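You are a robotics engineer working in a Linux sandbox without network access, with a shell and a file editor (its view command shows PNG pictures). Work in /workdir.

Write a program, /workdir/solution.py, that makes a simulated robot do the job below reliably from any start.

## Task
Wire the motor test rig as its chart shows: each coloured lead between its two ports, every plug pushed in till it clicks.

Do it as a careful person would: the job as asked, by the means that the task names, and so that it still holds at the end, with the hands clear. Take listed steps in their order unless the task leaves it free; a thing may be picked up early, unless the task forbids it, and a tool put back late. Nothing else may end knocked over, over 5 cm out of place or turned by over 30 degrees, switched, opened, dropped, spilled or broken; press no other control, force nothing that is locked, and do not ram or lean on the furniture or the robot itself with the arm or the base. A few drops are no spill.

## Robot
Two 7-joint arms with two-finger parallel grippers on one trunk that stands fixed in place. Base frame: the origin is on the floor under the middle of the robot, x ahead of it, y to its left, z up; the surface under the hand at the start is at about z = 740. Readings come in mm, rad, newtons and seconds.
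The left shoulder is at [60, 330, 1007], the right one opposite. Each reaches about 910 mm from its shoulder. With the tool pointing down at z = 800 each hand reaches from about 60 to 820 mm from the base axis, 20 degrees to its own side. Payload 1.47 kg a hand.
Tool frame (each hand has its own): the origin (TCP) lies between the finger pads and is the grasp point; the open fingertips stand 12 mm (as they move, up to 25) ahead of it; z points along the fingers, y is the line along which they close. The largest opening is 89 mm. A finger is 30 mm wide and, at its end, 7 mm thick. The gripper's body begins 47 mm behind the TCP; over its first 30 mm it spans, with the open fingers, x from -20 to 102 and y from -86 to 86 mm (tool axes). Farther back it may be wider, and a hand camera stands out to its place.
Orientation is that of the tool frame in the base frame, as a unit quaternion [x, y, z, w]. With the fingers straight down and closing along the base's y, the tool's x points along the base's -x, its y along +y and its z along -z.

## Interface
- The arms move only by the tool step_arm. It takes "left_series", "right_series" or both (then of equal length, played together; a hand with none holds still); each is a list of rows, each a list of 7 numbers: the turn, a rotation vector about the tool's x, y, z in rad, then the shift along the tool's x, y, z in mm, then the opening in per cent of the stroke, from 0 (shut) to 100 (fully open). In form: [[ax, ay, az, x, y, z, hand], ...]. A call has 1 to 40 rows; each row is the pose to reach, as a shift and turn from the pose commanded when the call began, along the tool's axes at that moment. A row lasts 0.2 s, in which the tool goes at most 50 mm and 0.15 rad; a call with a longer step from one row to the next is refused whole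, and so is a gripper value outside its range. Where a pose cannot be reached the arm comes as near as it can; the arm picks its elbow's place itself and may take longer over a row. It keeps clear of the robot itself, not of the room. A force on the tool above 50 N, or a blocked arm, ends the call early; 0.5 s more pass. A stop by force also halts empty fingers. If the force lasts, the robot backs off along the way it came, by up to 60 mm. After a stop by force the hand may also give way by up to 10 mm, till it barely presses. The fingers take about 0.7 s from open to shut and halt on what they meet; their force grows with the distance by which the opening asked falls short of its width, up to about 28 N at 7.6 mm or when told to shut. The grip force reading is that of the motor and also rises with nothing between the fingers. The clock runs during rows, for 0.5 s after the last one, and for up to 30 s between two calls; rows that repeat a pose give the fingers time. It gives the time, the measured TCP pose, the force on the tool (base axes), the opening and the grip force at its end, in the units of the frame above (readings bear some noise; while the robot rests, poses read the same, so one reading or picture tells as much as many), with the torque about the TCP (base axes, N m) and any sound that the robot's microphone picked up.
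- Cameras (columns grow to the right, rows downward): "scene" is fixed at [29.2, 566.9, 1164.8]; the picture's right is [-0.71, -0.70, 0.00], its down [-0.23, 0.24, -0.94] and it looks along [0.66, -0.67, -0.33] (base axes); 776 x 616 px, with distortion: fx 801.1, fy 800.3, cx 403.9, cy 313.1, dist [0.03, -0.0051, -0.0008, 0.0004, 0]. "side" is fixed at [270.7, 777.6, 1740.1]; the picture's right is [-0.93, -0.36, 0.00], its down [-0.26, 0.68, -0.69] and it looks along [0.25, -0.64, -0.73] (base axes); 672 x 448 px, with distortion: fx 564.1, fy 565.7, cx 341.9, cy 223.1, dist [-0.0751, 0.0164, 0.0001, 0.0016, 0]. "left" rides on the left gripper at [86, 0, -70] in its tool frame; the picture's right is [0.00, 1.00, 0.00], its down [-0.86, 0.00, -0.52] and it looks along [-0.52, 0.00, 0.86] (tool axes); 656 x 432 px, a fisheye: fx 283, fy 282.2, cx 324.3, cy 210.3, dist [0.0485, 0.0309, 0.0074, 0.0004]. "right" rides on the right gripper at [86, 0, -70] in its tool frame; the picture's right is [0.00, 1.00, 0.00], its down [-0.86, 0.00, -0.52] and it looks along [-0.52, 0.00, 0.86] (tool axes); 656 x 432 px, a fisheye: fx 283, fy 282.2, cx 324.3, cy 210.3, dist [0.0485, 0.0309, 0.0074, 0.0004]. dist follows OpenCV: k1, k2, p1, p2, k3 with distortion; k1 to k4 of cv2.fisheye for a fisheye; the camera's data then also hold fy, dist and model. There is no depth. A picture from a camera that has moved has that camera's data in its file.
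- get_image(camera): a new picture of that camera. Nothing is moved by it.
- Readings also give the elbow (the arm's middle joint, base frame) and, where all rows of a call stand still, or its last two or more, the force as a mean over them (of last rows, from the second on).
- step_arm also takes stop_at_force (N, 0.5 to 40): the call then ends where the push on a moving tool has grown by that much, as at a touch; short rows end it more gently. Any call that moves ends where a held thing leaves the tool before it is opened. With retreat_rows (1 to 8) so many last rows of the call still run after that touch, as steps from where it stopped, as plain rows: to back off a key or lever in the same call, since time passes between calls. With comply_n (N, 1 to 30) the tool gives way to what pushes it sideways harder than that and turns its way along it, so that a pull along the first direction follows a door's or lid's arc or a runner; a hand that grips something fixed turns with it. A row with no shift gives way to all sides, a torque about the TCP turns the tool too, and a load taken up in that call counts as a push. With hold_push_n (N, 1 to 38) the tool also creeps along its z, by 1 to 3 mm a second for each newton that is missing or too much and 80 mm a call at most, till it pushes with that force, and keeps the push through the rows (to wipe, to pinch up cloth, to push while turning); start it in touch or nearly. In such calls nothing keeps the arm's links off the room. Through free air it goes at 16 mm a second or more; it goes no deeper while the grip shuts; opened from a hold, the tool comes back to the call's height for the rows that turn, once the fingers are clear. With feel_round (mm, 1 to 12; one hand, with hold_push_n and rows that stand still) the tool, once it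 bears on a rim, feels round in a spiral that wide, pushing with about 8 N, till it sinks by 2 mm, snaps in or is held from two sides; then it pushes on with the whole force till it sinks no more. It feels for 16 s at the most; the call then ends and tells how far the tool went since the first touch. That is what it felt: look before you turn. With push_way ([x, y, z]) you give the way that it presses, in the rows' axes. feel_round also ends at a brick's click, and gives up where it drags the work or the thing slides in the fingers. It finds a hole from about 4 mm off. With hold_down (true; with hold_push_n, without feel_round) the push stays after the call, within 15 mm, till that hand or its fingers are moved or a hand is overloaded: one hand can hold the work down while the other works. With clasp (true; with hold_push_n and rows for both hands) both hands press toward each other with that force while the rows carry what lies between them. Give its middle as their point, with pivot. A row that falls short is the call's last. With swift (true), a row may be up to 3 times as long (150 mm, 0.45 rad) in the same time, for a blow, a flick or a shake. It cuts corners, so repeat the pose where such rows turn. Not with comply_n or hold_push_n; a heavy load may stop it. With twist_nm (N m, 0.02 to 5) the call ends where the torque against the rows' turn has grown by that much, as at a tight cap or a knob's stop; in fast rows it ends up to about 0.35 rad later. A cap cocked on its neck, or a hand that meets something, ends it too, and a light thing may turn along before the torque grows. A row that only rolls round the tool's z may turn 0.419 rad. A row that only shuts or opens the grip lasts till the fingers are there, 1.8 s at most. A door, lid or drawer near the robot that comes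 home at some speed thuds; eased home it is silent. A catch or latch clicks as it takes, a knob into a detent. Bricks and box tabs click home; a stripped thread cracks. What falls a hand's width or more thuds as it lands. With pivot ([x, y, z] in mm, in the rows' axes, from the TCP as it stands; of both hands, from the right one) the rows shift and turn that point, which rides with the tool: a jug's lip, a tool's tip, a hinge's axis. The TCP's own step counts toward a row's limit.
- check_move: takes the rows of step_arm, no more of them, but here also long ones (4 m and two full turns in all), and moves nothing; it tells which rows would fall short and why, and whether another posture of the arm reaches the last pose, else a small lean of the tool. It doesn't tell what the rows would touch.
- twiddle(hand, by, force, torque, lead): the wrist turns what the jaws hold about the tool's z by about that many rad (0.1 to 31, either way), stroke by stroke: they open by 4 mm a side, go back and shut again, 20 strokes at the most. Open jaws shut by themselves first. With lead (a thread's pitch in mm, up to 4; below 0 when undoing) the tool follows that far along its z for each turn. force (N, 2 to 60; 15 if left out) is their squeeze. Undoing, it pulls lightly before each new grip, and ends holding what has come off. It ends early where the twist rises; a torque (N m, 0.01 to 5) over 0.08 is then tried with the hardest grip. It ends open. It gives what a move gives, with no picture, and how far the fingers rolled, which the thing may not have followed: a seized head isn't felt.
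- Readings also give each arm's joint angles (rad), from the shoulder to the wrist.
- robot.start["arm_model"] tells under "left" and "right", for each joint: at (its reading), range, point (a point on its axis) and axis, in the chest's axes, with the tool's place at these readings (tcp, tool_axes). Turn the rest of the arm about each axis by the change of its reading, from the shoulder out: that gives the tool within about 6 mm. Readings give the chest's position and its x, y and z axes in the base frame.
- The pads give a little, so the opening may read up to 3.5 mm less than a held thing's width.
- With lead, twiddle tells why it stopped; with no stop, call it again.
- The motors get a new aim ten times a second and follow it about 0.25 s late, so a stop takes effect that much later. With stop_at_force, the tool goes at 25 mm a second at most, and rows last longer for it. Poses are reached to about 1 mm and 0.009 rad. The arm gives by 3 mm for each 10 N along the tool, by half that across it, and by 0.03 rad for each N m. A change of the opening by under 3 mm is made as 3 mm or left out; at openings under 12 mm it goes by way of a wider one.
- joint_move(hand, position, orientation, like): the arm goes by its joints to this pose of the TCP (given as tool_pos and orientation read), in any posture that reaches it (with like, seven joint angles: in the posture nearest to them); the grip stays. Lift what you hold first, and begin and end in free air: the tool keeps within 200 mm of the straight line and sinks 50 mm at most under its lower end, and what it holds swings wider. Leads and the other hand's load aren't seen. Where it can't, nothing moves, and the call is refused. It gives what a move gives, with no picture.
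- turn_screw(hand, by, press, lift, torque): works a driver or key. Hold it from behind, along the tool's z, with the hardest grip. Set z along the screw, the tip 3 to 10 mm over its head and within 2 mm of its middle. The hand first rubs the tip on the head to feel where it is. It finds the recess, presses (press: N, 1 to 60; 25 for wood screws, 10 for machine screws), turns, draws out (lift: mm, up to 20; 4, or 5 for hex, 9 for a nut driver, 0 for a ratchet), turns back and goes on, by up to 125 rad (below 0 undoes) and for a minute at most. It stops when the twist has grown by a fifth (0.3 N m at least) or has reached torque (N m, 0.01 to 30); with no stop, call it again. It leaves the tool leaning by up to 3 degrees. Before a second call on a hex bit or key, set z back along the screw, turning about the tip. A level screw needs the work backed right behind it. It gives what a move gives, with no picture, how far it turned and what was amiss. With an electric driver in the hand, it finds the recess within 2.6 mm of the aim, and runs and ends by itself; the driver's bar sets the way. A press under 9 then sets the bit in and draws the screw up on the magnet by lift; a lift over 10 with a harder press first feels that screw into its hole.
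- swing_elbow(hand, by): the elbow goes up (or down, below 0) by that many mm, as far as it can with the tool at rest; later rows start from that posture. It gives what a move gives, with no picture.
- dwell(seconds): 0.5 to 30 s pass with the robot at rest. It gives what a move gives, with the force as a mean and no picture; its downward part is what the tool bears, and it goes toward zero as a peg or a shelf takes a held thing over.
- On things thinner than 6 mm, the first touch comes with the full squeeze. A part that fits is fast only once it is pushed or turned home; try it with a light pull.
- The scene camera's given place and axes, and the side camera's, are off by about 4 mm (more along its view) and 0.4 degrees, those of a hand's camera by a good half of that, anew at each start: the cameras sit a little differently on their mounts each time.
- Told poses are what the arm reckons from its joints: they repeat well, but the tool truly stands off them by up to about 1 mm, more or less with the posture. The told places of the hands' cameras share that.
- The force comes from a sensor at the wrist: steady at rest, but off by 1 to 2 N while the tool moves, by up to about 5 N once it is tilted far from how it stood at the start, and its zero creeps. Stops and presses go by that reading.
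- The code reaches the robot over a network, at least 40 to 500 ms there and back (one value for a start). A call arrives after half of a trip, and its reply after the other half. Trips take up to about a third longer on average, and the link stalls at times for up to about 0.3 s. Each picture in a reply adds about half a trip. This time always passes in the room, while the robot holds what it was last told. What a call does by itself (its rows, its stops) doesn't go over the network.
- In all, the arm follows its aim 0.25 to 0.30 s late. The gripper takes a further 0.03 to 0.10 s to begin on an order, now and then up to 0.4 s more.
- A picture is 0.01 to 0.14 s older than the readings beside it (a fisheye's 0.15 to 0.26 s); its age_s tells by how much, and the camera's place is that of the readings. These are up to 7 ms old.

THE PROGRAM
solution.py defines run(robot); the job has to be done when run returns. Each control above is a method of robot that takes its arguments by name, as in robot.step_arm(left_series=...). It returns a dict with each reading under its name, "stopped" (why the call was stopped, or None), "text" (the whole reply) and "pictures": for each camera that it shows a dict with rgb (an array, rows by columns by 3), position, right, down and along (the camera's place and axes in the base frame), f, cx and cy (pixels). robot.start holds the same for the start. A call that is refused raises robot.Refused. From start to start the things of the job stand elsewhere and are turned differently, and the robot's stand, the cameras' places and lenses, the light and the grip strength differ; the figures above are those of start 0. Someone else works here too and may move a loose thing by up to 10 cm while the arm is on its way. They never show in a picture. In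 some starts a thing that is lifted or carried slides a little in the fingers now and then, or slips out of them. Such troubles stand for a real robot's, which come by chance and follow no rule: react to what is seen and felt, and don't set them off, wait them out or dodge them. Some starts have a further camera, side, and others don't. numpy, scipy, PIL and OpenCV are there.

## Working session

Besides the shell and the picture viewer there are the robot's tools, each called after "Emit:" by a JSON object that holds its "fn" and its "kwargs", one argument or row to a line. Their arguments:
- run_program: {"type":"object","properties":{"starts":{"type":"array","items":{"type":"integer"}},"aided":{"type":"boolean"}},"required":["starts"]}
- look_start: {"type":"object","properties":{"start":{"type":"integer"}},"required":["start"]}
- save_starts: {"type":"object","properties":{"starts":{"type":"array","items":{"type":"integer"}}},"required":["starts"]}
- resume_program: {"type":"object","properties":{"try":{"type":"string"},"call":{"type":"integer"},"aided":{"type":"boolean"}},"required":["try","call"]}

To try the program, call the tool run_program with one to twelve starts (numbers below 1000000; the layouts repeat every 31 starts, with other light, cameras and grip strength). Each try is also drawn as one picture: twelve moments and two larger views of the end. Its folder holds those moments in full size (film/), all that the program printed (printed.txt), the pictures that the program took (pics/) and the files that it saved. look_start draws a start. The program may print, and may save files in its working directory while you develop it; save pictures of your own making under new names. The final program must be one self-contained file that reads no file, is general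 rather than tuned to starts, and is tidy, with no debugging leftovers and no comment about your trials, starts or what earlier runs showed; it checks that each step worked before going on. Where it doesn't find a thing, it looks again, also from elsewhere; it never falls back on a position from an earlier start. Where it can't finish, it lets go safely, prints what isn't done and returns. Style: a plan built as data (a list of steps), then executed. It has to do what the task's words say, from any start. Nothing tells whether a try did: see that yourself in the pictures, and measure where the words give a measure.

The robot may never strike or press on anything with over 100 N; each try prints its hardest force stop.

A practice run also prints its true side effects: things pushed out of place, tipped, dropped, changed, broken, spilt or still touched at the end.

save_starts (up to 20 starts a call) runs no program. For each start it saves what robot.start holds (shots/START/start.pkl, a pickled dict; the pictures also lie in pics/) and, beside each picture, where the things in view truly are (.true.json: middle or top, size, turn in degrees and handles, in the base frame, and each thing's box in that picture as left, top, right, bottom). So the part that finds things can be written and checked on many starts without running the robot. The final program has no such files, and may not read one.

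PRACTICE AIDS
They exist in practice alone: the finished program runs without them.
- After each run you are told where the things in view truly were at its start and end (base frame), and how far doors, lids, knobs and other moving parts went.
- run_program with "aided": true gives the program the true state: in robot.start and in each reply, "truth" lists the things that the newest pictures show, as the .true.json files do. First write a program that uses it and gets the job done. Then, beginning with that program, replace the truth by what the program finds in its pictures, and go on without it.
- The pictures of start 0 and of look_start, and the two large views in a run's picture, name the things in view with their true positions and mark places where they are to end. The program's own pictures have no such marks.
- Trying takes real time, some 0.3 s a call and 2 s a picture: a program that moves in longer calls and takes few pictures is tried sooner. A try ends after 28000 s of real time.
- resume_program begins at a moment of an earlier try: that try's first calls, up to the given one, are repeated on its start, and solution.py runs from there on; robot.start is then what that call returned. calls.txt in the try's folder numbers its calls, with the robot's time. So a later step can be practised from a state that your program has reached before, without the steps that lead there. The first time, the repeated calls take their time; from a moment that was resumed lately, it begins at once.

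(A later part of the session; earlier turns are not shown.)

View /workdir/view/s.png

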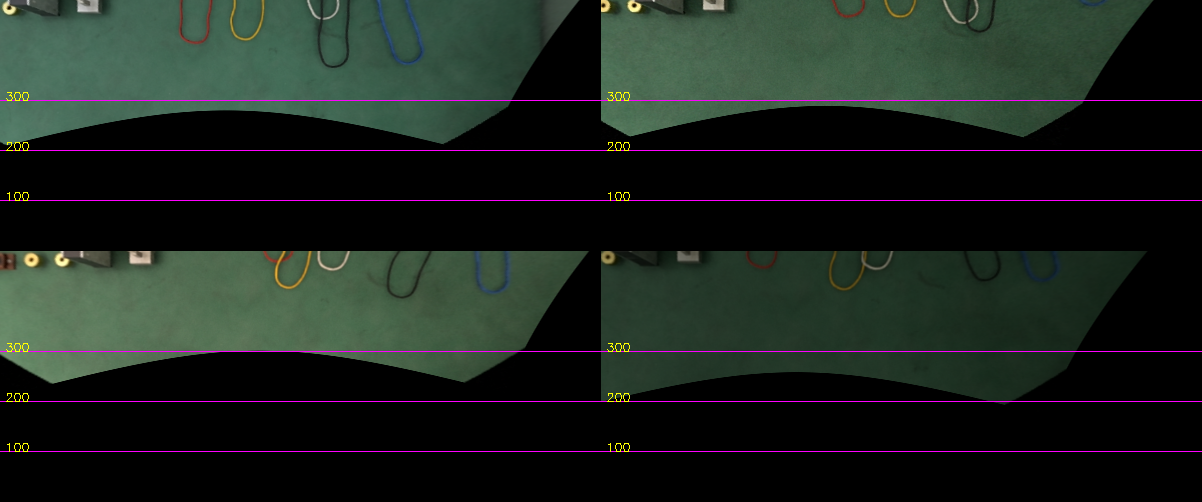

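```bash
cd /workdir; wc -l src/*; cat src/00_head.py src/50_job.py
```

```text
  103 src/00_head.py
  141 src/10_view.py
  114 src/20_rig.py
  171 src/30_plug.py
  114 src/35_cord.py
  238 src/40_arm.py
  538 src/50_job.py
 1419 total
"""Wire the motor test rig as its chart shows.

Lengths are in mm and angles in degrees unless a name says otherwise; places are in the base frame.
"""
import itertools
import time
from dataclasses import dataclass

import cv2
import numpy as np
from scipy import ndimage, optimize
from scipy.spatial.transform import Rotation

# ---------------------------------------------------------------- what the things look like
COLOURS = ("yellow", "red", "black", "white", "blue")
TABLE = 740.0
UP = np.array([0.0, 0.0, 1.0])

# A plug, along its axis from the middle of its coloured body.
BODY_RADIUS, BODY_HALF = 6.0, 14.0
BOOT_RADIUS, BOOT_END = 4.0, -24.0
PIN_LENGTH = {"yellow": 14.0, "blue": 14.0, "red": 9.5, "black": 9.5, "white": 9.5}
PIN_RADIUS = {"yellow": 1.75, "blue": 1.75, "red": 2.75, "black": 2.75, "white": 2.75}
LYING = TABLE + BODY_RADIUS
CORD_RADIUS, CORD_LENGTH = 2.0, 370.0

# The rig, from its leftmost port: depth into the boxes, distance to the right, height above the ports.
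PORT_NAMES = ("stop box OUT", "speed controller STOP", "speed controller POWER", "speed controller MOTOR",
              "supply MAIN", "supply AUX", "test motor DRIVE", "test motor SENSOR",
              "rev counter PULSE", "rev counter POWER")
PORT_ALONG = np.array([0.0, 67, 110, 153, 213, 257, 316, 360, 417, 461])
PORT_RADIUS = np.array([2.0, 2, 3, 3, 3, 3, 3, 2, 2, 3])
PORT_HEIGHT = 38.0
BOXES = ((-30, 30, "yellow"), (45, 177, None), (191, 279, "black"), (293, 381, "blue"), (395, 483, "white"))
WALL_ALONG = 695.0
# What stands up there, as (front, left end, right end, top): boxes, stop button, knob and fins, motor, chart.
SOLIDS = ((-2, -34, 487, 30), (6, -26, 26, 57), (6, 50, 180, 50), (4, 290, 392, 77), (90, 0, 480, 350))

# The chart: where its lines leave the drawn boxes, how far it leans back, and what its inks take from the paper.
CHART_DEPTH, CHART_HEIGHT, CHART_LEAN = 190.0, 137.0, 28.0
INKS = {"yellow": (0.1, 0.3, 0.95), "red": (0.25, 0.68, 0.68), "blue": (0.8, 0.55, 0.15), "black": (0.58, 0.58, 0.58)}

# The hand, in its tool frame.
STROKE = 88.8
FINGER_HALF, FINGER_THICK = 15.0, 7.0
FINGER_EDGES = (((15, 45.5, 12.1), (15, 49.5, 12.1), (0, 0, 1)), ((12, 45.0, 12), (-12, 45.0, 12), (0, -1, 0)),
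                ((-15, 45.3, 8), (-15, 45.3, -20), (0, -1, 0)), ((15, 53.3, 5), (15, 53.3, -12), (0, 1, 0)))

# How an arm that pushes ahead gives way, for each newton: it sags and swerves (mm) and pitches (rad).
SAG, PITCH = 0.26, 0.0012

# ---------------------------------------------------------------- how the work is done
# The fingers' lean, how far a held body's middle lies ahead of the TCP and below it, and the TCP's heights.
LEAN, GRIP_BACK, GRIP_DROP = 10.0, 12.0, 21.5
CARRY_HEIGHT, LOOK_HEIGHT, REST_HEIGHT = 838.0, 850.0, 950.0
# The bare table that the fingers need on each side of a plug's or a cord's middle, and what a covered plug has.
PLUG_ROOM, CORD_ROOM, COVERED = 17.0, 15.0, 7.0
# Pushes in newtons: to touch, to tell a hole from a wall, to bottom a plug after its click, and the most.
TOUCH, PROBE, FIRM, HARD = 3.0, 14.0, 18.0, 35.0

_print, _log = print, open("log.txt", "w") if __name__ != "lib" else None  # DEV
def print(*a): _print(*a, file=_log, flush=True); _log and str(a[0])[:1] not in " =" and _print(*a)  # DEV


def unit(v):
    return v / np.linalg.norm(v, axis=-1, keepdims=True)


def ramp(x, low, high):
    return np.clip((x - low) / (high - low), 0.0, 1.0)


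def wrap(angle):
    return (angle + 180.0) % 360.0 - 180.0


def heading(yaw):
    """The level unit vector at this yaw, and the one to its left."""
    c, s = np.cos(np.radians(yaw)), np.sin(np.radians(yaw))
    return np.array([c, s, 0.0]), np.array([-s, c, 0.0])


def grid(*axes):
    return np.stack(np.meshgrid(*axes, indexing="ij"), -1).reshape(-1, len(axes)).astype(float)


def span(low, high, step):
    return np.arange(low, high + step / 2, step)


def climb(score, start, steps):
    """The nearest maximum of a score."""
    start = np.asarray(start, float)
    simplex = np.vstack([start, start + np.diag(steps)])
    return optimize.minimize(lambda x: -score(x), start, method="Nelder-Mead",
                             options=dict(initial_simplex=simplex, xatol=0.03, fatol=1e-4)).x


def tip_ahead(opening):
    """How far the fingertips stand ahead of the TCP at this opening."""
    return 25.4 - 13.4 * (max(opening - 10.0, 0.0) / (STROKE - 10.0)) ** 2.5


# ---------------------------------------------------------------- the job
def table_pose(place, yaw, lean):
    """The pose over a place in which the fingertips just touch the table."""
    tilt = np.radians(lean)
    return np.r_[place[:2], TABLE + tip_ahead(20.0) * np.cos(tilt) + FINGER_HALF * np.sin(tilt)], grip_rotation(yaw, lean)


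def plug_pose(plug):
    return table_pose(plug.point(-GRIP_BACK), plug.yaw, LEAN)


def port_pose(rig, port, colour, gap, hold=(0.0, 0.0)):
    """The pose that holds a plug level, with the tip of its pin this far from a port."""
    ahead, above = held_place(*hold)
    middle = rig.point(-gap - PIN_LENGTH[colour] - BODY_HALF, PORT_ALONG[port])
    rot = grip_rotation(rig.yaw, LEAN + hold[1])
    return middle - (rot * grip_rotation(0.0).inv()).apply([ahead, 0.0, above]), rot


def times_near(place, places, within=12.0):
    return sum(np.linalg.norm((place - other)[:2]) < within for other in places)


class Job:
    """What is known of the bench, and the steps of the work."""

    def __init__(self, robot):
        self.left, self.right = self.hands = Hand(robot, "left"), Hand(robot, "right")
        self.rig = self.chart = self.order = None
        self.chart_views, self.overviews = [], []
        self.loose = {colour: [] for colour in COLOURS}
        self.standing, self.seated, self.clicked = {}, set(), {}
        self.tugged, self.tried = {colour: [] for colour in COLOURS}, []

    # ------------------------------------------------------------ moving about
    def other(self, hand):
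        return self.right if hand is self.left else self.left

    def park(self, hand):
        if hand.rest is not None and np.linalg.norm(hand.pos - hand.rest[0]) > 10.0:
            hand.fly(hand.rest)

    def bring(self, hand, pose):
        """Take the other hand out of the way and this one to a pose in free air."""
        self.park(self.other(hand))
        hand.fly(pose)

    def nearer_first(self, place):
        return sorted(self.hands, key=lambda hand: -hand.chain.outward * place[1])

    def clear(self, pose, opening):
        """Whether the hand keeps off the rig and the plugs that stand in it."""
        depth, along, height = self.rig.local(hand_points(pose, opening)).T
        solids = SOLIDS + tuple((BOOT_END - BODY_HALF - 4, PORT_ALONG[port] - 10, PORT_ALONG[port] + 10, 9)
                                for port in self.standing)
        return not any(((depth > front) & (along > first) & (along < last) & (height < top)).any()
                       for front, first, last, top in solids)

    def let_go(self):
        """Open any hand that is down at the work or shut, and raise it."""
        for hand in self.hands:
            if hand.opening < 20.0:
                hand.move(opening=20.0, rest=1)
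            if hand.pos[2] < CARRY_HEIGHT - 5.0:
                hand.move(raised(shifted(hand.aim, np.array([-3.0, 0.0, 0.0])), LOOK_HEIGHT), step=20.0)
            if hand.opening < STROKE - 2.0:
                back = min(0.0, self.rig.origin[0] - 60.0 - hand.pos[0])
                hand.move(shifted(hand.aim, np.array([back, 0.0, 8.0])), opening=STROKE)

    # ------------------------------------------------------------ looking
    def find_rig(self):
        """Find the rig roughly, from where the hands start or else from further places."""
        views = []
        for hand in self.hands:
            hand.camera.calibrate([hand.first_picture])
            views.append(View(hand.camera, hand.first_picture))
        self.rig = find_boxes(views)
        for y in (180.0, 60.0, 280.0):
            if self.rig is None:
                self.left.fly(self.left.facing_rig(np.array([540.0, y, 940.0]), 20.0))
                views.append(self.left.view())
                self.rig = find_boxes(views[2:])
        if self.rig is None:
            raise Trouble("the rig is nowhere to be seen")
        wall = self.right.chain.wall = self.rig.point(along=WALL_ALONG)[1]
        self.left.rest = np.array([500.0, 330.0, REST_HEIGHT]), grip_rotation(0.0)
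        self.right.rest = np.array([500.0, max(wall + 195.0, -360.0), REST_HEIGHT]), grip_rotation(0.0)

    def survey(self, side):
        """Measure the ports as one hand sees them, and take its pictures of the chart and the leads."""
        hand, alongs = (self.left, (180.0, 50.0)) if side == "left" else (self.right, (284.0, 414.0))
        pictures = []

        def snap(pose):
            self.bring(hand, pose)
            pictures.append(hand.picture())

        snap(hand.facing_rig(self.rig.point(-85.0, alongs[0], 185.0), 48.0))
        for depth, along, height in ((-165, alongs[0], 150), (-122, alongs[0], 58), (-122, alongs[1], 58), (-165, alongs[1], 150)):
            snap((self.rig.point(depth, along, height), grip_rotation(0.0, 20.0)))
        hand.camera.calibrate(pictures)
        views = [View(hand.camera, picture) for picture in pictures]
        hand.rig = find_ports(views[1:], self.rig)
        for along in (np.mean(alongs), alongs[0]):
            if hand.rig is None:
                self.bring(hand, hand.facing_rig(self.rig.point(-85.0, along, 95.0), 28.0))
                views.append(hand.view())
                hand.rig = find_ports(views[5:], self.rig)
        if hand.rig is None:
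            raise Trouble("the %s hand does not see the ports" % side)
        self.chart_views.append(views[0])
        self.overviews += [views[1], views[4]]

    def study(self):
        """Read the chart, find the leads and settle their order."""
        self.rig = Rig((self.left.rig.origin + self.right.rig.origin) / 2, (self.left.rig.yaw + self.right.rig.yaw) / 2)
        self.chart = read_chart(self.chart_views, self.rig)
        for hand, along in ((self.right, 350.0), (self.left, 110.0), (self.left, 220.0)):
            if self.chart is None:
                self.bring(hand, hand.facing_rig(self.rig.point(-70.0, along, 195.0), 45.0))
                self.chart_views.append(hand.view())
                self.chart = read_chart(self.chart_views, self.rig)
        if self.chart is None:
            raise Trouble("the chart cannot be read")
        for colour in COLOURS:
            self.note_plugs(self.overviews, colour)
        self.order = best_order(self.overviews, self.rig, self.chart, self.loose)
        print(' ', self.order)  # DEV

    def note_plugs(self, views, colour):
        """Bring what is known of a lead's loose plugs up to date."""
        found = find_plugs(views, self.rig, colour)
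        for port, view in itertools.product(self.standing, views):
            ray = self.rig.point(-BODY_HALF, PORT_ALONG[port]) - view.origin
            shadow = view.origin + ray * (LYING - view.origin[2]) / ray[2]
            found = [plug for plug in found if self.standing[port] != colour or np.linalg.norm(plug.place - shadow) > 14.0]
        for plug in found:
            view = min(views, key=lambda view: np.linalg.norm(view.origin - plug.place))
            plug.room = side_room(view, plug) if plug.match > 0.42 else COVERED
        unseen = []
        for plug in self.loose[colour]:
            shown, _ = colours_at(views, plug.point(*grid(span(-12, 12, 4), span(-4, 4, 2)).T), [colour])
            if all(np.linalg.norm(plug.place - other.place) > 25.0 for other in found):
                if colours_at(views, plug.point(span(-40, 40, 20)), [])[1].min() < 0.5:
                    unseen.append(plug)
                elif shown[colour].mean() > 0.3:
                    unseen.append(Plug(colour, plug.place, plug.yaw, room=COVERED))
        self.loose[colour] = (found + unseen)[:2 - list(self.standing.values()).count(colour)]
        print("  see", [str(p) + " r%.0f" % p.room for p in found], "unseen", len(unseen))  # DEV

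    def search(self, colour):
        """Look the bench over from several places till a loose plug of this colour shows."""
        alongs = [np.mean(PORT_ALONG[list(self.chart[colour])]), 230.0, 70.0, 390.0, -60.0, 500.0]
        for depth, along in itertools.product((-90.0, -220.0, -30.0), alongs):
            place = self.rig.point(depth, along)
            for hand in self.nearer_first(place)[:1]:
                if hand.chain.allows(hand.above(place, 880.0)):
                    self.bring(hand, hand.above(place, 880.0))
                    self.note_plugs([hand.view()], colour)
            if self.loose[colour]:
                return
        raise Trouble("no loose %s plug is to be seen" % colour)

    def look_at_ports(self, hand, ports):
        """See from above which plugs stand in these ports and which of them are home; the gap that each leaves to its box.

        A plug is home where it stands as deep as when it clicked. A port that seems empty is seen again from the side."""
        middle, gaps = np.mean(PORT_ALONG[list(ports)]), {}
        for depth, aside in ((-25.0, 0.0), (-45.0, 20.0 * hand.chain.outward)):
            self.bring(hand, hand.above(hand.rig.point(depth, middle + aside)))
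            view = hand.view()
            for port in set(ports) - set(gaps):
                plug = plug_in_port(view, hand.rig, port, self.colour_of(port))
                if plug is not None:
                    gaps[port] = -BODY_HALF - hand.rig.local(plug.place)[0]
            if len(gaps) == len(ports):
                break
        for port in ports:
            self.standing.pop(port, None)
            self.seated.discard(port)
            if port in gaps:
                self.standing[port] = self.colour_of(port)
                if port in self.clicked and gaps[port] < self.clicked[port][1] + 1.3:
                    self.seated.add(port)
        return view, gaps

    def colour_of(self, port):
        return next(colour for colour in COLOURS if port in self.chart[colour])

    # ------------------------------------------------------------ choosing
    def can_wire(self, hand, plug, port):
        """Whether a hand can take a plug as it lies to a port."""
        grasp, ready = plug_pose(plug), port_pose(hand.rig, port, plug.colour, 5.0)
        home = port_pose(hand.rig, port, plug.colour, -PIN_LENGTH[plug.colour] - 4.0)
        return self.clear(grasp, 24.0) and hand.chain.allows(
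            raised(grasp, CARRY_HEIGHT), grasp, raised(grasp, CARRY_HEIGHT), raised(ready, CARRY_HEIGHT), ready, home)

    def hand_for(self, plug, port):
        middle = (plug.place + 2 * self.rig.point(along=PORT_ALONG[port])) / 3
< truncated lines 312-359 >
...ved > 12.0) & (depth < -55.0) & (depth > -330.0) & (along > -90.0) & (along < PORT_ALONG[-1] + 110.0)
            possible &= self.rig.local(spot + shifts)[:, 1] > -130.0
            for other in set(self.chart[plug.colour]) & set(self.standing):
                anchor = self.rig.point(BOOT_END - BODY_HALF, PORT_ALONG[other])
                possible &= np.linalg.norm(spot + shifts - anchor, axis=1) < CORD_LENGTH - length - 40.0
            doubt = min(0.1 * length, 10.0)
            gaps = off_things(places[:, None] + axes[:, None] * np.linspace(-26, 20 + 2 * doubt, 9)[:, None]).min(1)
            passing = off_wired(spot + shifts[:, None] * np.linspace(0.1, 1.0, 24)[:, None]).min(1)
            cost = (drawback + np.linalg.norm(shifts * (0.6, 1.0, 0.0), axis=1) + 3.0 * np.maximum(wanted - moved, 0.0)
                    + 14.0 * np.maximum(25.0 + doubt - gaps, 0.0) + 60.0 * (1.0 - axes @ heading(plug.yaw)[0])
                    + 500.0 * ramp(passing, 12.0, 4.0))
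            for k in [k for k in np.argsort(cost) if possible[k]][:40]:
                landed = Plug(plug.colour, places[k], np.degrees(np.arctan2(axes[k, 1], axes[k, 0])))
                landed.note = "at %d open %.0f move %s gap %.0f pass %.0f cost %.0f" % (length, opening, shifts[k, :2], gaps[k], passing[k], cost[k])  # DEV
                options.append((cost[k], grasp, opening, shifted(grasp, shifts[k]), landed))
        for _, grasp, opening, end, landed in sorted(options, key=lambda option: option[0])[:300]:
            if self.clear(end, 20.0) and self.hand_for(landed, port) and hand.chain.allows(grasp, end):
                print("  tug", landed.note, "to", landed)  # DEV
                return hand, grasp, opening, end, landed
        return None

    # ------------------------------------------------------------ handling
    def touch_down(self, hand, pose):
        """Lower the fingertips from just above the plugs onto the table; how far above it they stop."""
        hand.move(*(shifted(pose, height * UP) for height in (12, 9, 6, 4, 2.5, 1.5, 0.5, -0.5, -1.5)), stop_at_force=3.0)
        return hand.pos[2] - pose[0][2]

    def reach_down(self, hand, pose, opening):
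        """Go down with narrow fingers, part the hanging cords by opening them, and go on to the table."""
        self.bring(hand, raised(pose, LOOK_HEIGHT))
        low = shifted(pose, 15.0 * UP)
        hand.move(raised(pose, LOOK_HEIGHT - 20.0), opening=12.5, rest=3)
        if not (hand.move(shifted(low, 8.0 * UP), low, step=15.0) and hand.move(opening=opening)):
            return np.inf
        return self.touch_down(hand, pose)

    def tug(self, hand, view, plug, port):
        """Draw a plug out into the open by its cord."""
        plan = self.plan_tug(hand, view, plug, port) or self.plan_tug(self.other(hand), view, plug, port)
        self.tugged[plug.colour].append(plan[1][0] if plan else plug.place)
        if plan is None:
            self.tried.clear()
            raise Trouble("there is no way to draw the %s free" % plug)
        hand, grasp, opening, end, landed = plan
        if self.reach_down(hand, grasp, opening) > 12.0:
            raise Trouble("something is in the way of the %s cord" % plug.colour)
        hand.move(opening=0.0, rest=1)
        if not hand.move(shifted(grasp, 14.0 * UP), step=5.0, rest=1) or hand.width < 1.0:
            raise Trouble("the fingers did not close on the %s cord" % plug.colour)
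        hand.idle = hand.force
        drawn = hand.move(shifted(end, 14.0 * UP), shifted(end, 4.0 * UP), step=5.0, stop_at_force=4.0)
        share = np.linalg.norm((hand.pos - grasp[0])[:2]) / np.linalg.norm(end[0] - grasp[0])
        if share > 0.6:
            plug.place, plug.yaw = landed.place, landed.yaw
        if not drawn or np.linalg.norm(hand.force - hand.idle) > 2.0:
            # Something has caught: slacken it, or it would cling to the rising fingers.
            hand.move(shifted(hand.aim, min(share * np.linalg.norm(end[0] - grasp[0]), 35.0) * unit(grasp[0] - end[0])), step=8.0)
        self.let_go()

    def pick(self, hand, plug):
        """Take a plug off the table by its body."""
        grasp = plug_pose(plug)
        if self.reach_down(hand, grasp, np.clip(plug.room - FINGER_THICK + BODY_RADIUS, 16.0, 24.0)) > 2.0:
            self.tried.append(plug.place)
            raise Trouble("the fingers met something beside the %s" % plug)
        if not hand.grip(2 * BODY_RADIUS):
            raise Trouble("the fingers did not close on the %s" % plug)
        hand.view()  # DEV
        lifted = shifted(grasp, 14.0 * UP - 8.0 * heading(plug.yaw)[0])
        if not hand.move(lifted, raised(lifted, CARRY_HEIGHT), step=12.0):
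            raise Trouble("the %s plug did not come along" % plug.colour)

    def lay_down(self, hand, plug):
        """Put the held plug on the table as given."""
        grasp = plug_pose(plug)
        if hand.move(raised(hand.aim, CARRY_HEIGHT), raised(grasp, CARRY_HEIGHT), shifted(grasp, 20.0 * UP), step=20.0):
            self.touch_down(hand, shifted(grasp, 2.0 * UP))
        self.let_go()

    def enter(self, hand, port, colour):
        """Set the held plug's pin against its port and push; True once it sinks in."""
        ahead, droop = find_hold(hand.view(), hand.pos, hand.rig.yaw, colour)
        print("  hold", ahead, droop)  # DEV
        hold = ahead, droop * (droop > 3.5)
        ready, inward = port_pose(hand.rig, port, colour, 8.0, hold), heading(hand.rig.yaw)[0]
        pin = hand.rig.point(-8.0, PORT_ALONG[port]) - ready[0]
        way, tip = ready[1].inv().apply([inward, pin]).tolist()
        for feel in (None, 4.0, 7.0):
            if not hand.move(shifted(ready, 14.0 * UP * (feel is None)), ready, step=12.0, rest=1):
                raise Trouble("the %s plug was lost before its port" % colour)
            hand.touch(18.0)
            touched = hand.pos
            if feel:
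                hand.move(rest=6, hold_push_n=10.0, feel_round=feel, push_way=way, pivot=tip)
            hand.press(PROBE)
            print("  enter", feel, "touch %.1f sank %.1f" % ((touched - ready[0]) @ inward - 8, (hand.pos - touched) @ inward), "off", (hand.pos - ready[0])[1:])  # DEV
            if hand.clicks or (hand.pos - touched) @ inward > 1.2 or (hand.pos - ready[0]) @ inward > 14.5:
                return True
            hand.ease()
        return False

    def press_by_boot(self, hand, port, colour, gap):
        """Push harder than a grip on its body allows on a plug that stands between the fingers, this far from its box.

        The fingers feel for the box, take the drooping boot, lift it level and bear on the body's shoulder."""
        inward, left = heading(hand.rig.yaw)
        beside = port_pose(hand.rig, port, colour, gap - PIN_LENGTH[colour])
        hand.move(opening=18.0, rest=1)
        hand.move(shifted(beside, left * ((hand.pos - beside[0]) @ left)), step=10.0)
        hand.touch(25.0)
        boot = hand.pos - (2 * BODY_HALF + gap + 1.0) * inward - 8.0 * UP
        for back in (0.0, 5.0):
            hand.move((boot - back * inward, grip_rotation(hand.rig.yaw)), step=10.0, rest=1)
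            hand.idle = hand.force
            if hand.grip(2 * BOOT_RADIUS):
                hand.move(shifted(hand.aim, UP * 17.0 / max(PIN_LENGTH[colour] - gap, 4.0)), step=1.5, rest=1)
                hand.press(HARD, line=hand.pos)
                hand.ease()
                return
            hand.move(opening=18.0, rest=1)

    def confirm(self, hand, port):
        """Let go of a plug in its port and see that it stays there; if it has clicked, note how deep it stands."""
        colour = self.colour_of(port)
        self.let_go()
        view, gaps = self.look_at_ports(hand, [port])
        self.note_plugs([view], colour)
        if port not in gaps:
            raise Trouble("the %s plug did not stay in the %s port" % (colour, PORT_NAMES[port]))
        if hand.clicks:
            self.clicked[port] = hand, gaps[port]
            self.seated.add(port)
        if port not in self.seated:
            raise Trouble("the %s plug did not click into the %s port" % (colour, PORT_NAMES[port]))
        self.tugged[colour].clear()

    def plug_in(self, hand, plug, port):
        """Take a loose plug to its port and push it home."""
        colour = plug.colour
        self.tried.append(plug.place)
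        self.pick(hand, plug)
        self.loose[colour] = [other for other in self.loose[colour] if other is not plug]
        if not hand.move(raised(port_pose(hand.rig, port, colour, 25.0), CARRY_HEIGHT), step=20.0):
            raise Trouble("the %s plug was lost on its way" % colour)
        hand.clicks = 0
        if not self.enter(hand, port, colour):
            if hand.move(shifted(hand.aim, -20.0 * heading(hand.rig.yaw)[0]), step=5.0):
                self.lay_down(hand, plug)
                self.loose[colour].append(plug)
            raise Trouble("the %s plug did not find the %s port" % (colour, PORT_NAMES[port]))
        hand.press(HARD)
        hand.ease()
        if not hand.clicks:
            self.press_by_boot(hand, port, colour, 4.5)
        self.confirm(hand, port)

    def push_home(self, port):
        """Push again on a plug that stands in its port but is not home."""
        colour, place = self.standing[port], self.rig.point(along=PORT_ALONG[port])
        hand = self.clicked[port][0] if port in self.clicked else self.nearer_first(place)[0]
        gap = self.look_at_ports(hand, [port])[1].get(port)
        if gap is None or port in self.seated:
            return
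        grasp = port_pose(hand.rig, port, colour, gap - PIN_LENGTH[colour])
        self.bring(hand, raised(grasp, LOOK_HEIGHT))
        hand.move(raised(grasp, CARRY_HEIGHT), opening=26.0, rest=3)
        if not hand.move(grasp, step=5.0, stop_at_force=4.0):
            raise Trouble("the fingers met something at the %s port" % PORT_NAMES[port])
        hand.clicks = 0
        self.press_by_boot(hand, port, colour, np.clip(gap + 1.0, 1.0, 8.0))
        self.confirm(hand, port)

    def choose(self, colour):
        """Look straight down on the loose plug that is to go next: (hand, view, plug, port), or None if it is gone."""
        plug, port = self.pairs(colour)[0]
        for settled in (False, True):
            place = plug.point(-15.0)
            hands = [self.hand_for(plug, port)] + self.nearer_first(place)
            hand = next((hand for hand in hands if hand and hand.chain.allows(hand.above(place))), None)
            if hand is None:
                self.loose[colour].clear()
                raise Trouble("the %s is out of reach" % plug)
            self.bring(hand, hand.above(place))
            view = hand.view()
            self.note_plugs([view], colour)
            pairs = self.pairs(colour)
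            if not pairs:
                return None
            plug, port = min(pairs, key=lambda pair: settled * np.linalg.norm(pair[0].place - place))
            print("  next", plug, "r%.0f" % plug.room, hand.side[0] + str(len(hand.shots) - 1), "port", port, "" if self.can_wire(hand, plug, port) else "unable")  # DEV
            if np.linalg.norm(plug.point(-15.0) - place) < 35.0 and (
                    self.can_wire(hand, plug, port) or not self.hand_for(plug, port)):
                break
        return hand, view, plug, port

    def advance(self, colour):
        """Do the next thing that a lead needs."""
        for port in self.chart[colour]:
            if port in self.standing and port not in self.seated:
                return self.push_home(port)
        if not self.loose[colour]:
            self.search(colour)
        choice = self.choose(colour)
        if choice is None:
            return None
        hand, view, plug, port = choice
        roomy = plug.room >= PLUG_ROOM - 2.5 * len(self.tugged[colour])
        if roomy and times_near(plug.place, self.tried) < 2 and self.can_wire(hand, plug, port):
            return self.plug_in(hand, plug, port)
        return self.tug(hand, view, plug, port)

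    def wire(self, colour):
        """Plug in both ends of a lead."""
        mishaps = 0
        for _ in range(24):
            if self.is_wired(colour) or mishaps > 6:
                break
            try:
                self.advance(colour)
            except Trouble as trouble:
                print("Trying again:", trouble)
                mishaps += 1
                self.let_go()
        if not self.is_wired(colour):
            raise Trouble("the %s lead is not in yet" % colour)

    def inspect(self):
        """See that every plug still stands as deep in its port as when it was pushed home."""
        for hand in self.hands:
            waiting = sorted(port for port in self.clicked if self.clicked[port][0] is hand)
            while waiting:
                ports = [port for port in waiting if PORT_ALONG[port] < PORT_ALONG[waiting[0]] + 105.0]
                waiting = waiting[len(ports):]
                self.look_at_ports(hand, ports)

    def withdraw(self):
        self.let_go()
        for hand in self.hands:
            self.park(hand)

    def is_wired(self, colour):
        return all(port in self.seated for port in self.chart[colour])

    def open_leads(self):
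        return [colour for colour in self.order if not self.is_wired(colour)]


# ---------------------------------------------------------------- the plan
PREPARATION = [("find_rig",), ("survey", "left"), ("survey", "right"), ("study",)]
ROUNDS = 3


def wiring_plan(job):
    return [("wire", colour) for colour in job.open_leads()] + [("inspect",)]


def execute(job, plan, go_on=False):
    """Carry out a list of steps; True if all of them worked."""
    worked = True
    for name, *arguments in plan:
        print("==", name, arguments)  # DEV
        try:
            getattr(job, name)(*arguments)
        except (Trouble, job.left.robot.Refused) as trouble:
            print("%s: %s" % (" ".join([name, *arguments]), trouble))
            worked = False
            if not go_on:
                break
    return worked


def run(robot):
    np.set_printoptions(precision=1, suppress=True, linewidth=170)  # DEV
    job = Job(robot)
    import atexit, pickle  # DEV
    try:  # DEV
        return work(job)  # DEV
    finally:  # DEV
        pickle.dump({h.side: (h.camera.axes, h.camera.told, h.camera.place, h.shots) for h in job.hands}, open("shots.pkl", "wb"))  # DEV
def work(job):  # DEV
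    if not execute(job, PREPARATION):
        execute(job, [("withdraw",)])
        print("Not done: no lead is plugged in.")
        return
    for _ in range(ROUNDS):
        if job.open_leads():
            execute(job, wiring_plan(job), go_on=True)
    execute(job, [("withdraw",)])
    for colour in job.open_leads():
        print("Not done: the %s lead, from %s to %s." % (colour, *(PORT_NAMES[port] for port in job.chart[colour])))
    if not job.open_leads():
        print("All five leads are plugged in as the chart shows.")
```

```bash
cd /workdir; cat src/40_arm.py; cat dev/build.py; cat dev/ed.py
```

```text
# ---------------------------------------------------------------- arms
def tool_rotation(yaw=0.0, tilt=0.0, roll=0.0):
    """Fingers down with the camera behind; tilt swings the fingers forward, roll swings them to the left."""
    return Rotation.from_euler("ZXY", [yaw, roll, 180.0 - tilt], degrees=True)


def grip_rotation(yaw, lean=LEAN):
    """The working attitude: the camera leads in the direction of yaw, and the fingers lean that way."""
    return tool_rotation(yaw + 180.0, -lean)


def between(start, end, step=40.0, turn=0.12):
    """Evenly spaced poses on the straight way to the end pose."""
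    twist = (start[1].inv() * end[1]).as_rotvec()
    count = int(max(1, np.ceil(np.linalg.norm(end[0] - start[0]) / step), np.ceil(np.linalg.norm(twist) / turn)))
    return [(start[0] + (end[0] - start[0]) * k / count, start[1] * Rotation.from_rotvec(twist * k / count))
            for k in range(1, count + 1)]


def raised(pose, height):
    return np.r_[pose[0][:2], height], pose[1]


def shifted(pose, shift):
    return pose[0] + shift, pose[1]


def hand_points(pose, opening):
    """Points on the outside of the fingers, their links, the gripper's body and the camera."""
    half, tip = opening / 2, tip_ahead(opening)
    points = np.vstack([grid((-FINGER_HALF, FINGER_HALF), [half + FINGER_THICK], (tip, tip - 18, tip - 35)),
                        grid((-12, 12), [half + 24], (tip - 38, tip - 55)),
                        grid((-24, 24), (0, 30, 52 + 0.8 * half), (-42, -75)),
                        grid((70, 88, 106), (0, 16), (-58, -90))])
    return pose[0] + pose[1].apply(np.vstack([points, points * (1, -1, 1)]))


class Chain:
    """An arm's joints, to tell beforehand what posture a move leads to and whether that is sound."""

    def __init__(self, start, side):
        model = start["arm_model"][side]
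        self.outward = 1.0 if side == "left" else -1.0
        chest = np.array(start["chest position"])
        self.at, self.limits = np.array(model["at"]), np.array(model["range"])
        self.points, self.axes = np.array(model["point"]) + chest, unit(np.array(model["axis"]))
        self.tcp, self.tool = np.array(model["tcp"]) + chest, np.array(model["tool_axes"]).T
        self.wall = -np.inf

    def frames(self, angles):
        turn, shift, points, axes = np.eye(3), np.zeros(3), [], []
        for point, axis, change in zip(self.points, self.axes, angles - self.at):
            points.append(turn @ point + shift)
            axes.append(turn @ axis)
            turn = turn @ cv2.Rodrigues(axis * change)[0]
            shift = points[-1] - turn @ point
        return turn @ self.tcp + shift, turn @ self.tool, np.array(points), np.array(axes)

    def approach(self, angles, pose, rounds, free=np.ones(7)):
        """The least change of the free joints that reaches a pose, or None."""
        target = pose[1].as_matrix()
        for _ in range(rounds):
            tcp, tool, points, axes = self.frames(angles)
            error = np.r_[pose[0] - tcp, 200.0 * cv2.Rodrigues(target @ tool.T)[0].ravel()]
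            if np.linalg.norm(error) < 0.3:
                return angles
            jacobian = np.r_[np.cross(axes, tcp - points).T, 200.0 * axes.T] * free
            change = jacobian.T @ np.linalg.solve(jacobian @ jacobian.T + 4.0 * np.eye(6), error)
            angles = angles + change * min(1.0, 0.4 / abs(change).max())
        return None

    def bearing(self, pos):
        return np.degrees(np.arctan2(*(pos - self.points[0])[1::-1]))

    def posture(self, pose):
        """The posture with the elbow straight up that reaches a pose, or None if it isn't sound."""
        bearing = self.bearing(pose[0])
        yaw = np.degrees(np.arctan2(*pose[1].apply([-1, 0, 0])[1::-1]))
        wrist = np.radians(wrap(180.0 + self.outward * (yaw - bearing)))
        seed = np.array([-self.outward * np.radians(bearing), 0.4, 0.0, 2.0, 0.0, 0.8, wrist])
        angles = self.approach(seed, pose, 25, np.array([1, 1, 0, 1, 1, 1, 1]))
        if angles is None:
            return None
        angles[6] = np.radians(wrap(np.degrees(angles[6])))
        return angles if self.sound(angles) else None

    def follow(self, angles, poses):
        """The posture after a row of poses, or None if one on the way isn't sound."""
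        for pose in poses:
            angles = self.approach(angles, pose, 8)
            if angles is None or not self.sound(angles, 0.0):
                return None
        return angles

    def allows(self, first, *poses):
        """Whether the arm can take up the first pose and go on in straight lines through the others."""
        angles, path = self.posture(first), [first]
        for pose in poses:
            path += between(path[-1], pose, 60.0, 0.3)
        return angles is not None and self.follow(angles, path[1:]) is not None

    def sound(self, angles, spare=0.04):
        within = ((angles > self.limits[:, 0] + 0.01 + spare) & (angles < self.limits[:, 1] - 0.01 - spare)).all()
        return within and angles[3] > 0.7 + 2 * spare and angles[5] > 0.15 and self.wall_gap(angles) > 12.0 + 200 * spare

    def wall_gap(self, angles):
        """How far the elbow's housing, the wrist and the hand stay from the wall on the right."""
        tcp, _, points, axes = self.frames(angles)
        return min(points[3, 1] - 75.0 * abs(axes[3, 1]) - 52.0, points[5, 1] - 115.0, tcp[1] - 110.0) - self.wall


class Trouble(Exception):
    """A step that did not work out."""


class Hand:
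    """One arm with its gripper and camera."""

    def __init__(self, robot, side):
        self.robot, self.side = robot, side
        self.chain = Chain(robot.start, side)
        self.clicks = 0
        self._read(robot.start)
        self.aim = (self.pos, self.rot)
        self.opening, self.idle, self.level = self.width, self.force, self.rot
        self.rig = self.rest = None
        self.first_picture = self._own_picture(robot.start)
        self.camera = HandCamera(self.first_picture, self.rot)

    def _read(self, reply):
        self.pos = np.array(reply[self.side + "_tool_pos"], float)
        self.rot = Rotation.from_quat(reply[self.side + "_orientation"])
        self.angles = np.array(reply[self.side + "_joint angles"], float)
        self.width = reply[self.side + "_grip_width"]
        self.force = np.array(reply[self.side + "_contact_force"], float)
        self.stopped = reply["stopped"] or ""
        self.clicks += "snap" in str(reply.get("heard"))
        odd = {k: v for k, v in reply.items() if k not in self.robot.start and "allow" not in k and "stopped" not in k and "mean" not in k}  # DEV
        print("    t%.0f %s %s y%.0f w%.1f F%s q%s gap%.0f %s %s" % (reply["t"], self.side[0], self.pos, self.rot.as_euler("ZYX", degrees=True)[0], self.width, self.force, self.angles[[2, 6]], min(self.chain.wall_gap(self.angles), 999), self.stopped[self.stopped.find(':') + 1:][:90], odd or ""))  # DEV

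    def _own_picture(self, reply):
        return dict(reply["pictures"][self.side], tool_pos=self.pos, opening=self.width)

    def picture(self):
        time.sleep(0.3)
        reply = self.robot.get_image(camera=self.side)
        self.truth = reply.get("truth")  # DEV
        self.shots = getattr(self, "shots", []) + [(self._own_picture(reply), self.width, self.truth)]  # DEV
        return self._own_picture(reply)

    def view(self):
        return View(self.camera, self.picture())

    def move(self, *poses, opening=None, step=40.0, rest=0, **options):
        """Go along straight lines through the poses; True if nothing stopped the call."""
        self.opening = self.opening if opening is None else opening
        path = [self.aim]
        for pose in poses or [self.aim]:
            path += between(path[-1], pose, step)
        path = path[1:] + path[-1:] * rest
        for first in range(0, len(path), 40):
            back = self.aim[1].inv()
            rows = [[*(back * rot).as_rotvec().tolist(), *back.apply(pos - self.aim[0]).tolist(),
                     float(min(100.0, 100.0 * self.opening / STROKE))] for pos, rot in path[first:first + 40]]
            self._read(self.robot.step_arm(**{self.side + "_series": rows}, **options))
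            self.aim = path[first:first + 40][-1]
            if self.stopped or "feel_round" in options:
                self.aim = (self.pos, self.rot)
            elif np.linalg.norm(self.aim[0] - self.pos) > 6.0 > np.linalg.norm(self.force):
                self.aim = (self.pos, self.aim[1])
            if self.stopped:
                return False
        return True

    def grip(self, width):
        """Shut the fingers; True if they halt on something of this width."""
        self.move(opening=0.0, rest=1)
        return abs(self.width - width) < 1.6

    def touch(self, reach):
        """Go slowly toward the rig till something is felt; True if it is."""
        self.idle, self.level = self.force, self.aim[1]
        return not self.move(shifted(self.aim, reach * heading(self.rig.yaw)[0]), step=1.2, stop_at_force=TOUCH)

    def press(self, force, line=None):
        """Push the held plug into the rig in small steps, up to this force or firmly past its click.

        A side force would jam the pin. So each step allows for how the loaded arm gives way, and steers off the
        side force that is left or, if a point of it is given, back onto a straight line."""
        inward, left = heading(self.rig.yaw)
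        sag = SAG * (UP - np.sin(np.radians(self.chain.bearing(self.pos) - self.rig.yaw)) * left)
        rise = 3.0
        for _ in range(24):
            load = self.force - self.idle
            if -load @ inward > (FIRM if self.clicks else force) or (self.aim[0] - self.pos) @ inward > 22.0:
                return
            steer = 0.3 * load if line is None else 0.1 * load + 0.8 * (line - self.pos)
            shift = (2.5 - steer @ inward) * inward + steer + rise * sag
            turn = 0.7 * (self.level * self.rot.inv()).as_rotvec() - PITCH * rise * left
            if not self.move((self.aim[0] + shift, Rotation.from_rotvec(turn) * self.aim[1]), rest=1):
                return
            rise = np.clip((self.idle + load - self.force) @ inward, 0.0, 5.0)

    def ease(self):
        """Take the push off, where the hand stands."""
        if (self.aim[0] - self.pos) @ heading(self.rig.yaw)[0] > 2.0:
            self.move((self.pos + heading(self.rig.yaw)[0], self.level), step=6.0, rest=1)

    def fly(self, pose):
        """Go by the joints, through free air, to a pose with the elbow up."""
        angles = self.chain.posture(pose)
        if angles is None:
            raise Trouble("the %s hand has no sound posture at %s" % (self.side, pose[0].round()))
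        try:
            self._read(self.robot.joint_move(hand=self.side, position=pose[0].tolist(),
                                             orientation=pose[1].as_quat().tolist(), like=angles.tolist()))
        except self.robot.Refused as refusal:
            raise Trouble("the %s hand's move was refused: %s" % (self.side, refusal)) from None
        self.aim = pose
        if self.stopped or np.linalg.norm(pose[0] - self.pos) > 6.0:
            self.aim = (self.pos, self.rot)
            raise Trouble("the %s hand was stopped on its way" % self.side)

    def facing_rig(self, pos, tilt):
        """The pose at this place whose camera looks most nearly straight ahead."""
        for turn in (0, 8, 16, 24, 32):
            pose = (pos, tool_rotation(self.chain.outward * turn, tilt))
            angles = self.chain.posture(pose)
            if angles is not None and angles[6] < 0:
                return pose
        raise Trouble("the %s hand cannot look ahead from %s" % (self.side, pos.round()))

    def above(self, place, height=LOOK_HEIGHT):
        """The pose whose camera is straight above a place."""
        rot = grip_rotation(0.0, 15.0)
        return np.r_[(place - rot.apply(self.camera.place))[:2], height], rot


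import glob,sys
txt=''.join(open(f).read() for f in sorted(glob.glob('/workdir/src/*.py')))
open('/workdir/dev/lib.py','w').write(txt)
if len(sys.argv)>1:
    if sys.argv[1]=='final':
        txt=''.join(l for l in txt.splitlines(True) if not l.rstrip().endswith('# DEV'))
    elif sys.argv[1]!='dev': txt+=open(sys.argv[1]).read()
    open('/workdir/solution.py','w').write(txt)
def edit(p,pairs):
    p='/workdir/'+p; s=open(p).read()
    for a,b in pairs:
        if isinstance(a,tuple):
            assert s.count(a[0])==1,(p,s.count(a[0]),a[0])
            i=s.index(a[0]); s=s[:i]+b+s[s.index(a[1],i):]
        else:
            assert s.count(a)==1,(p,s.count(a),a)
            s=s.replace(a,b)
    open(p,'w').write(s)
```

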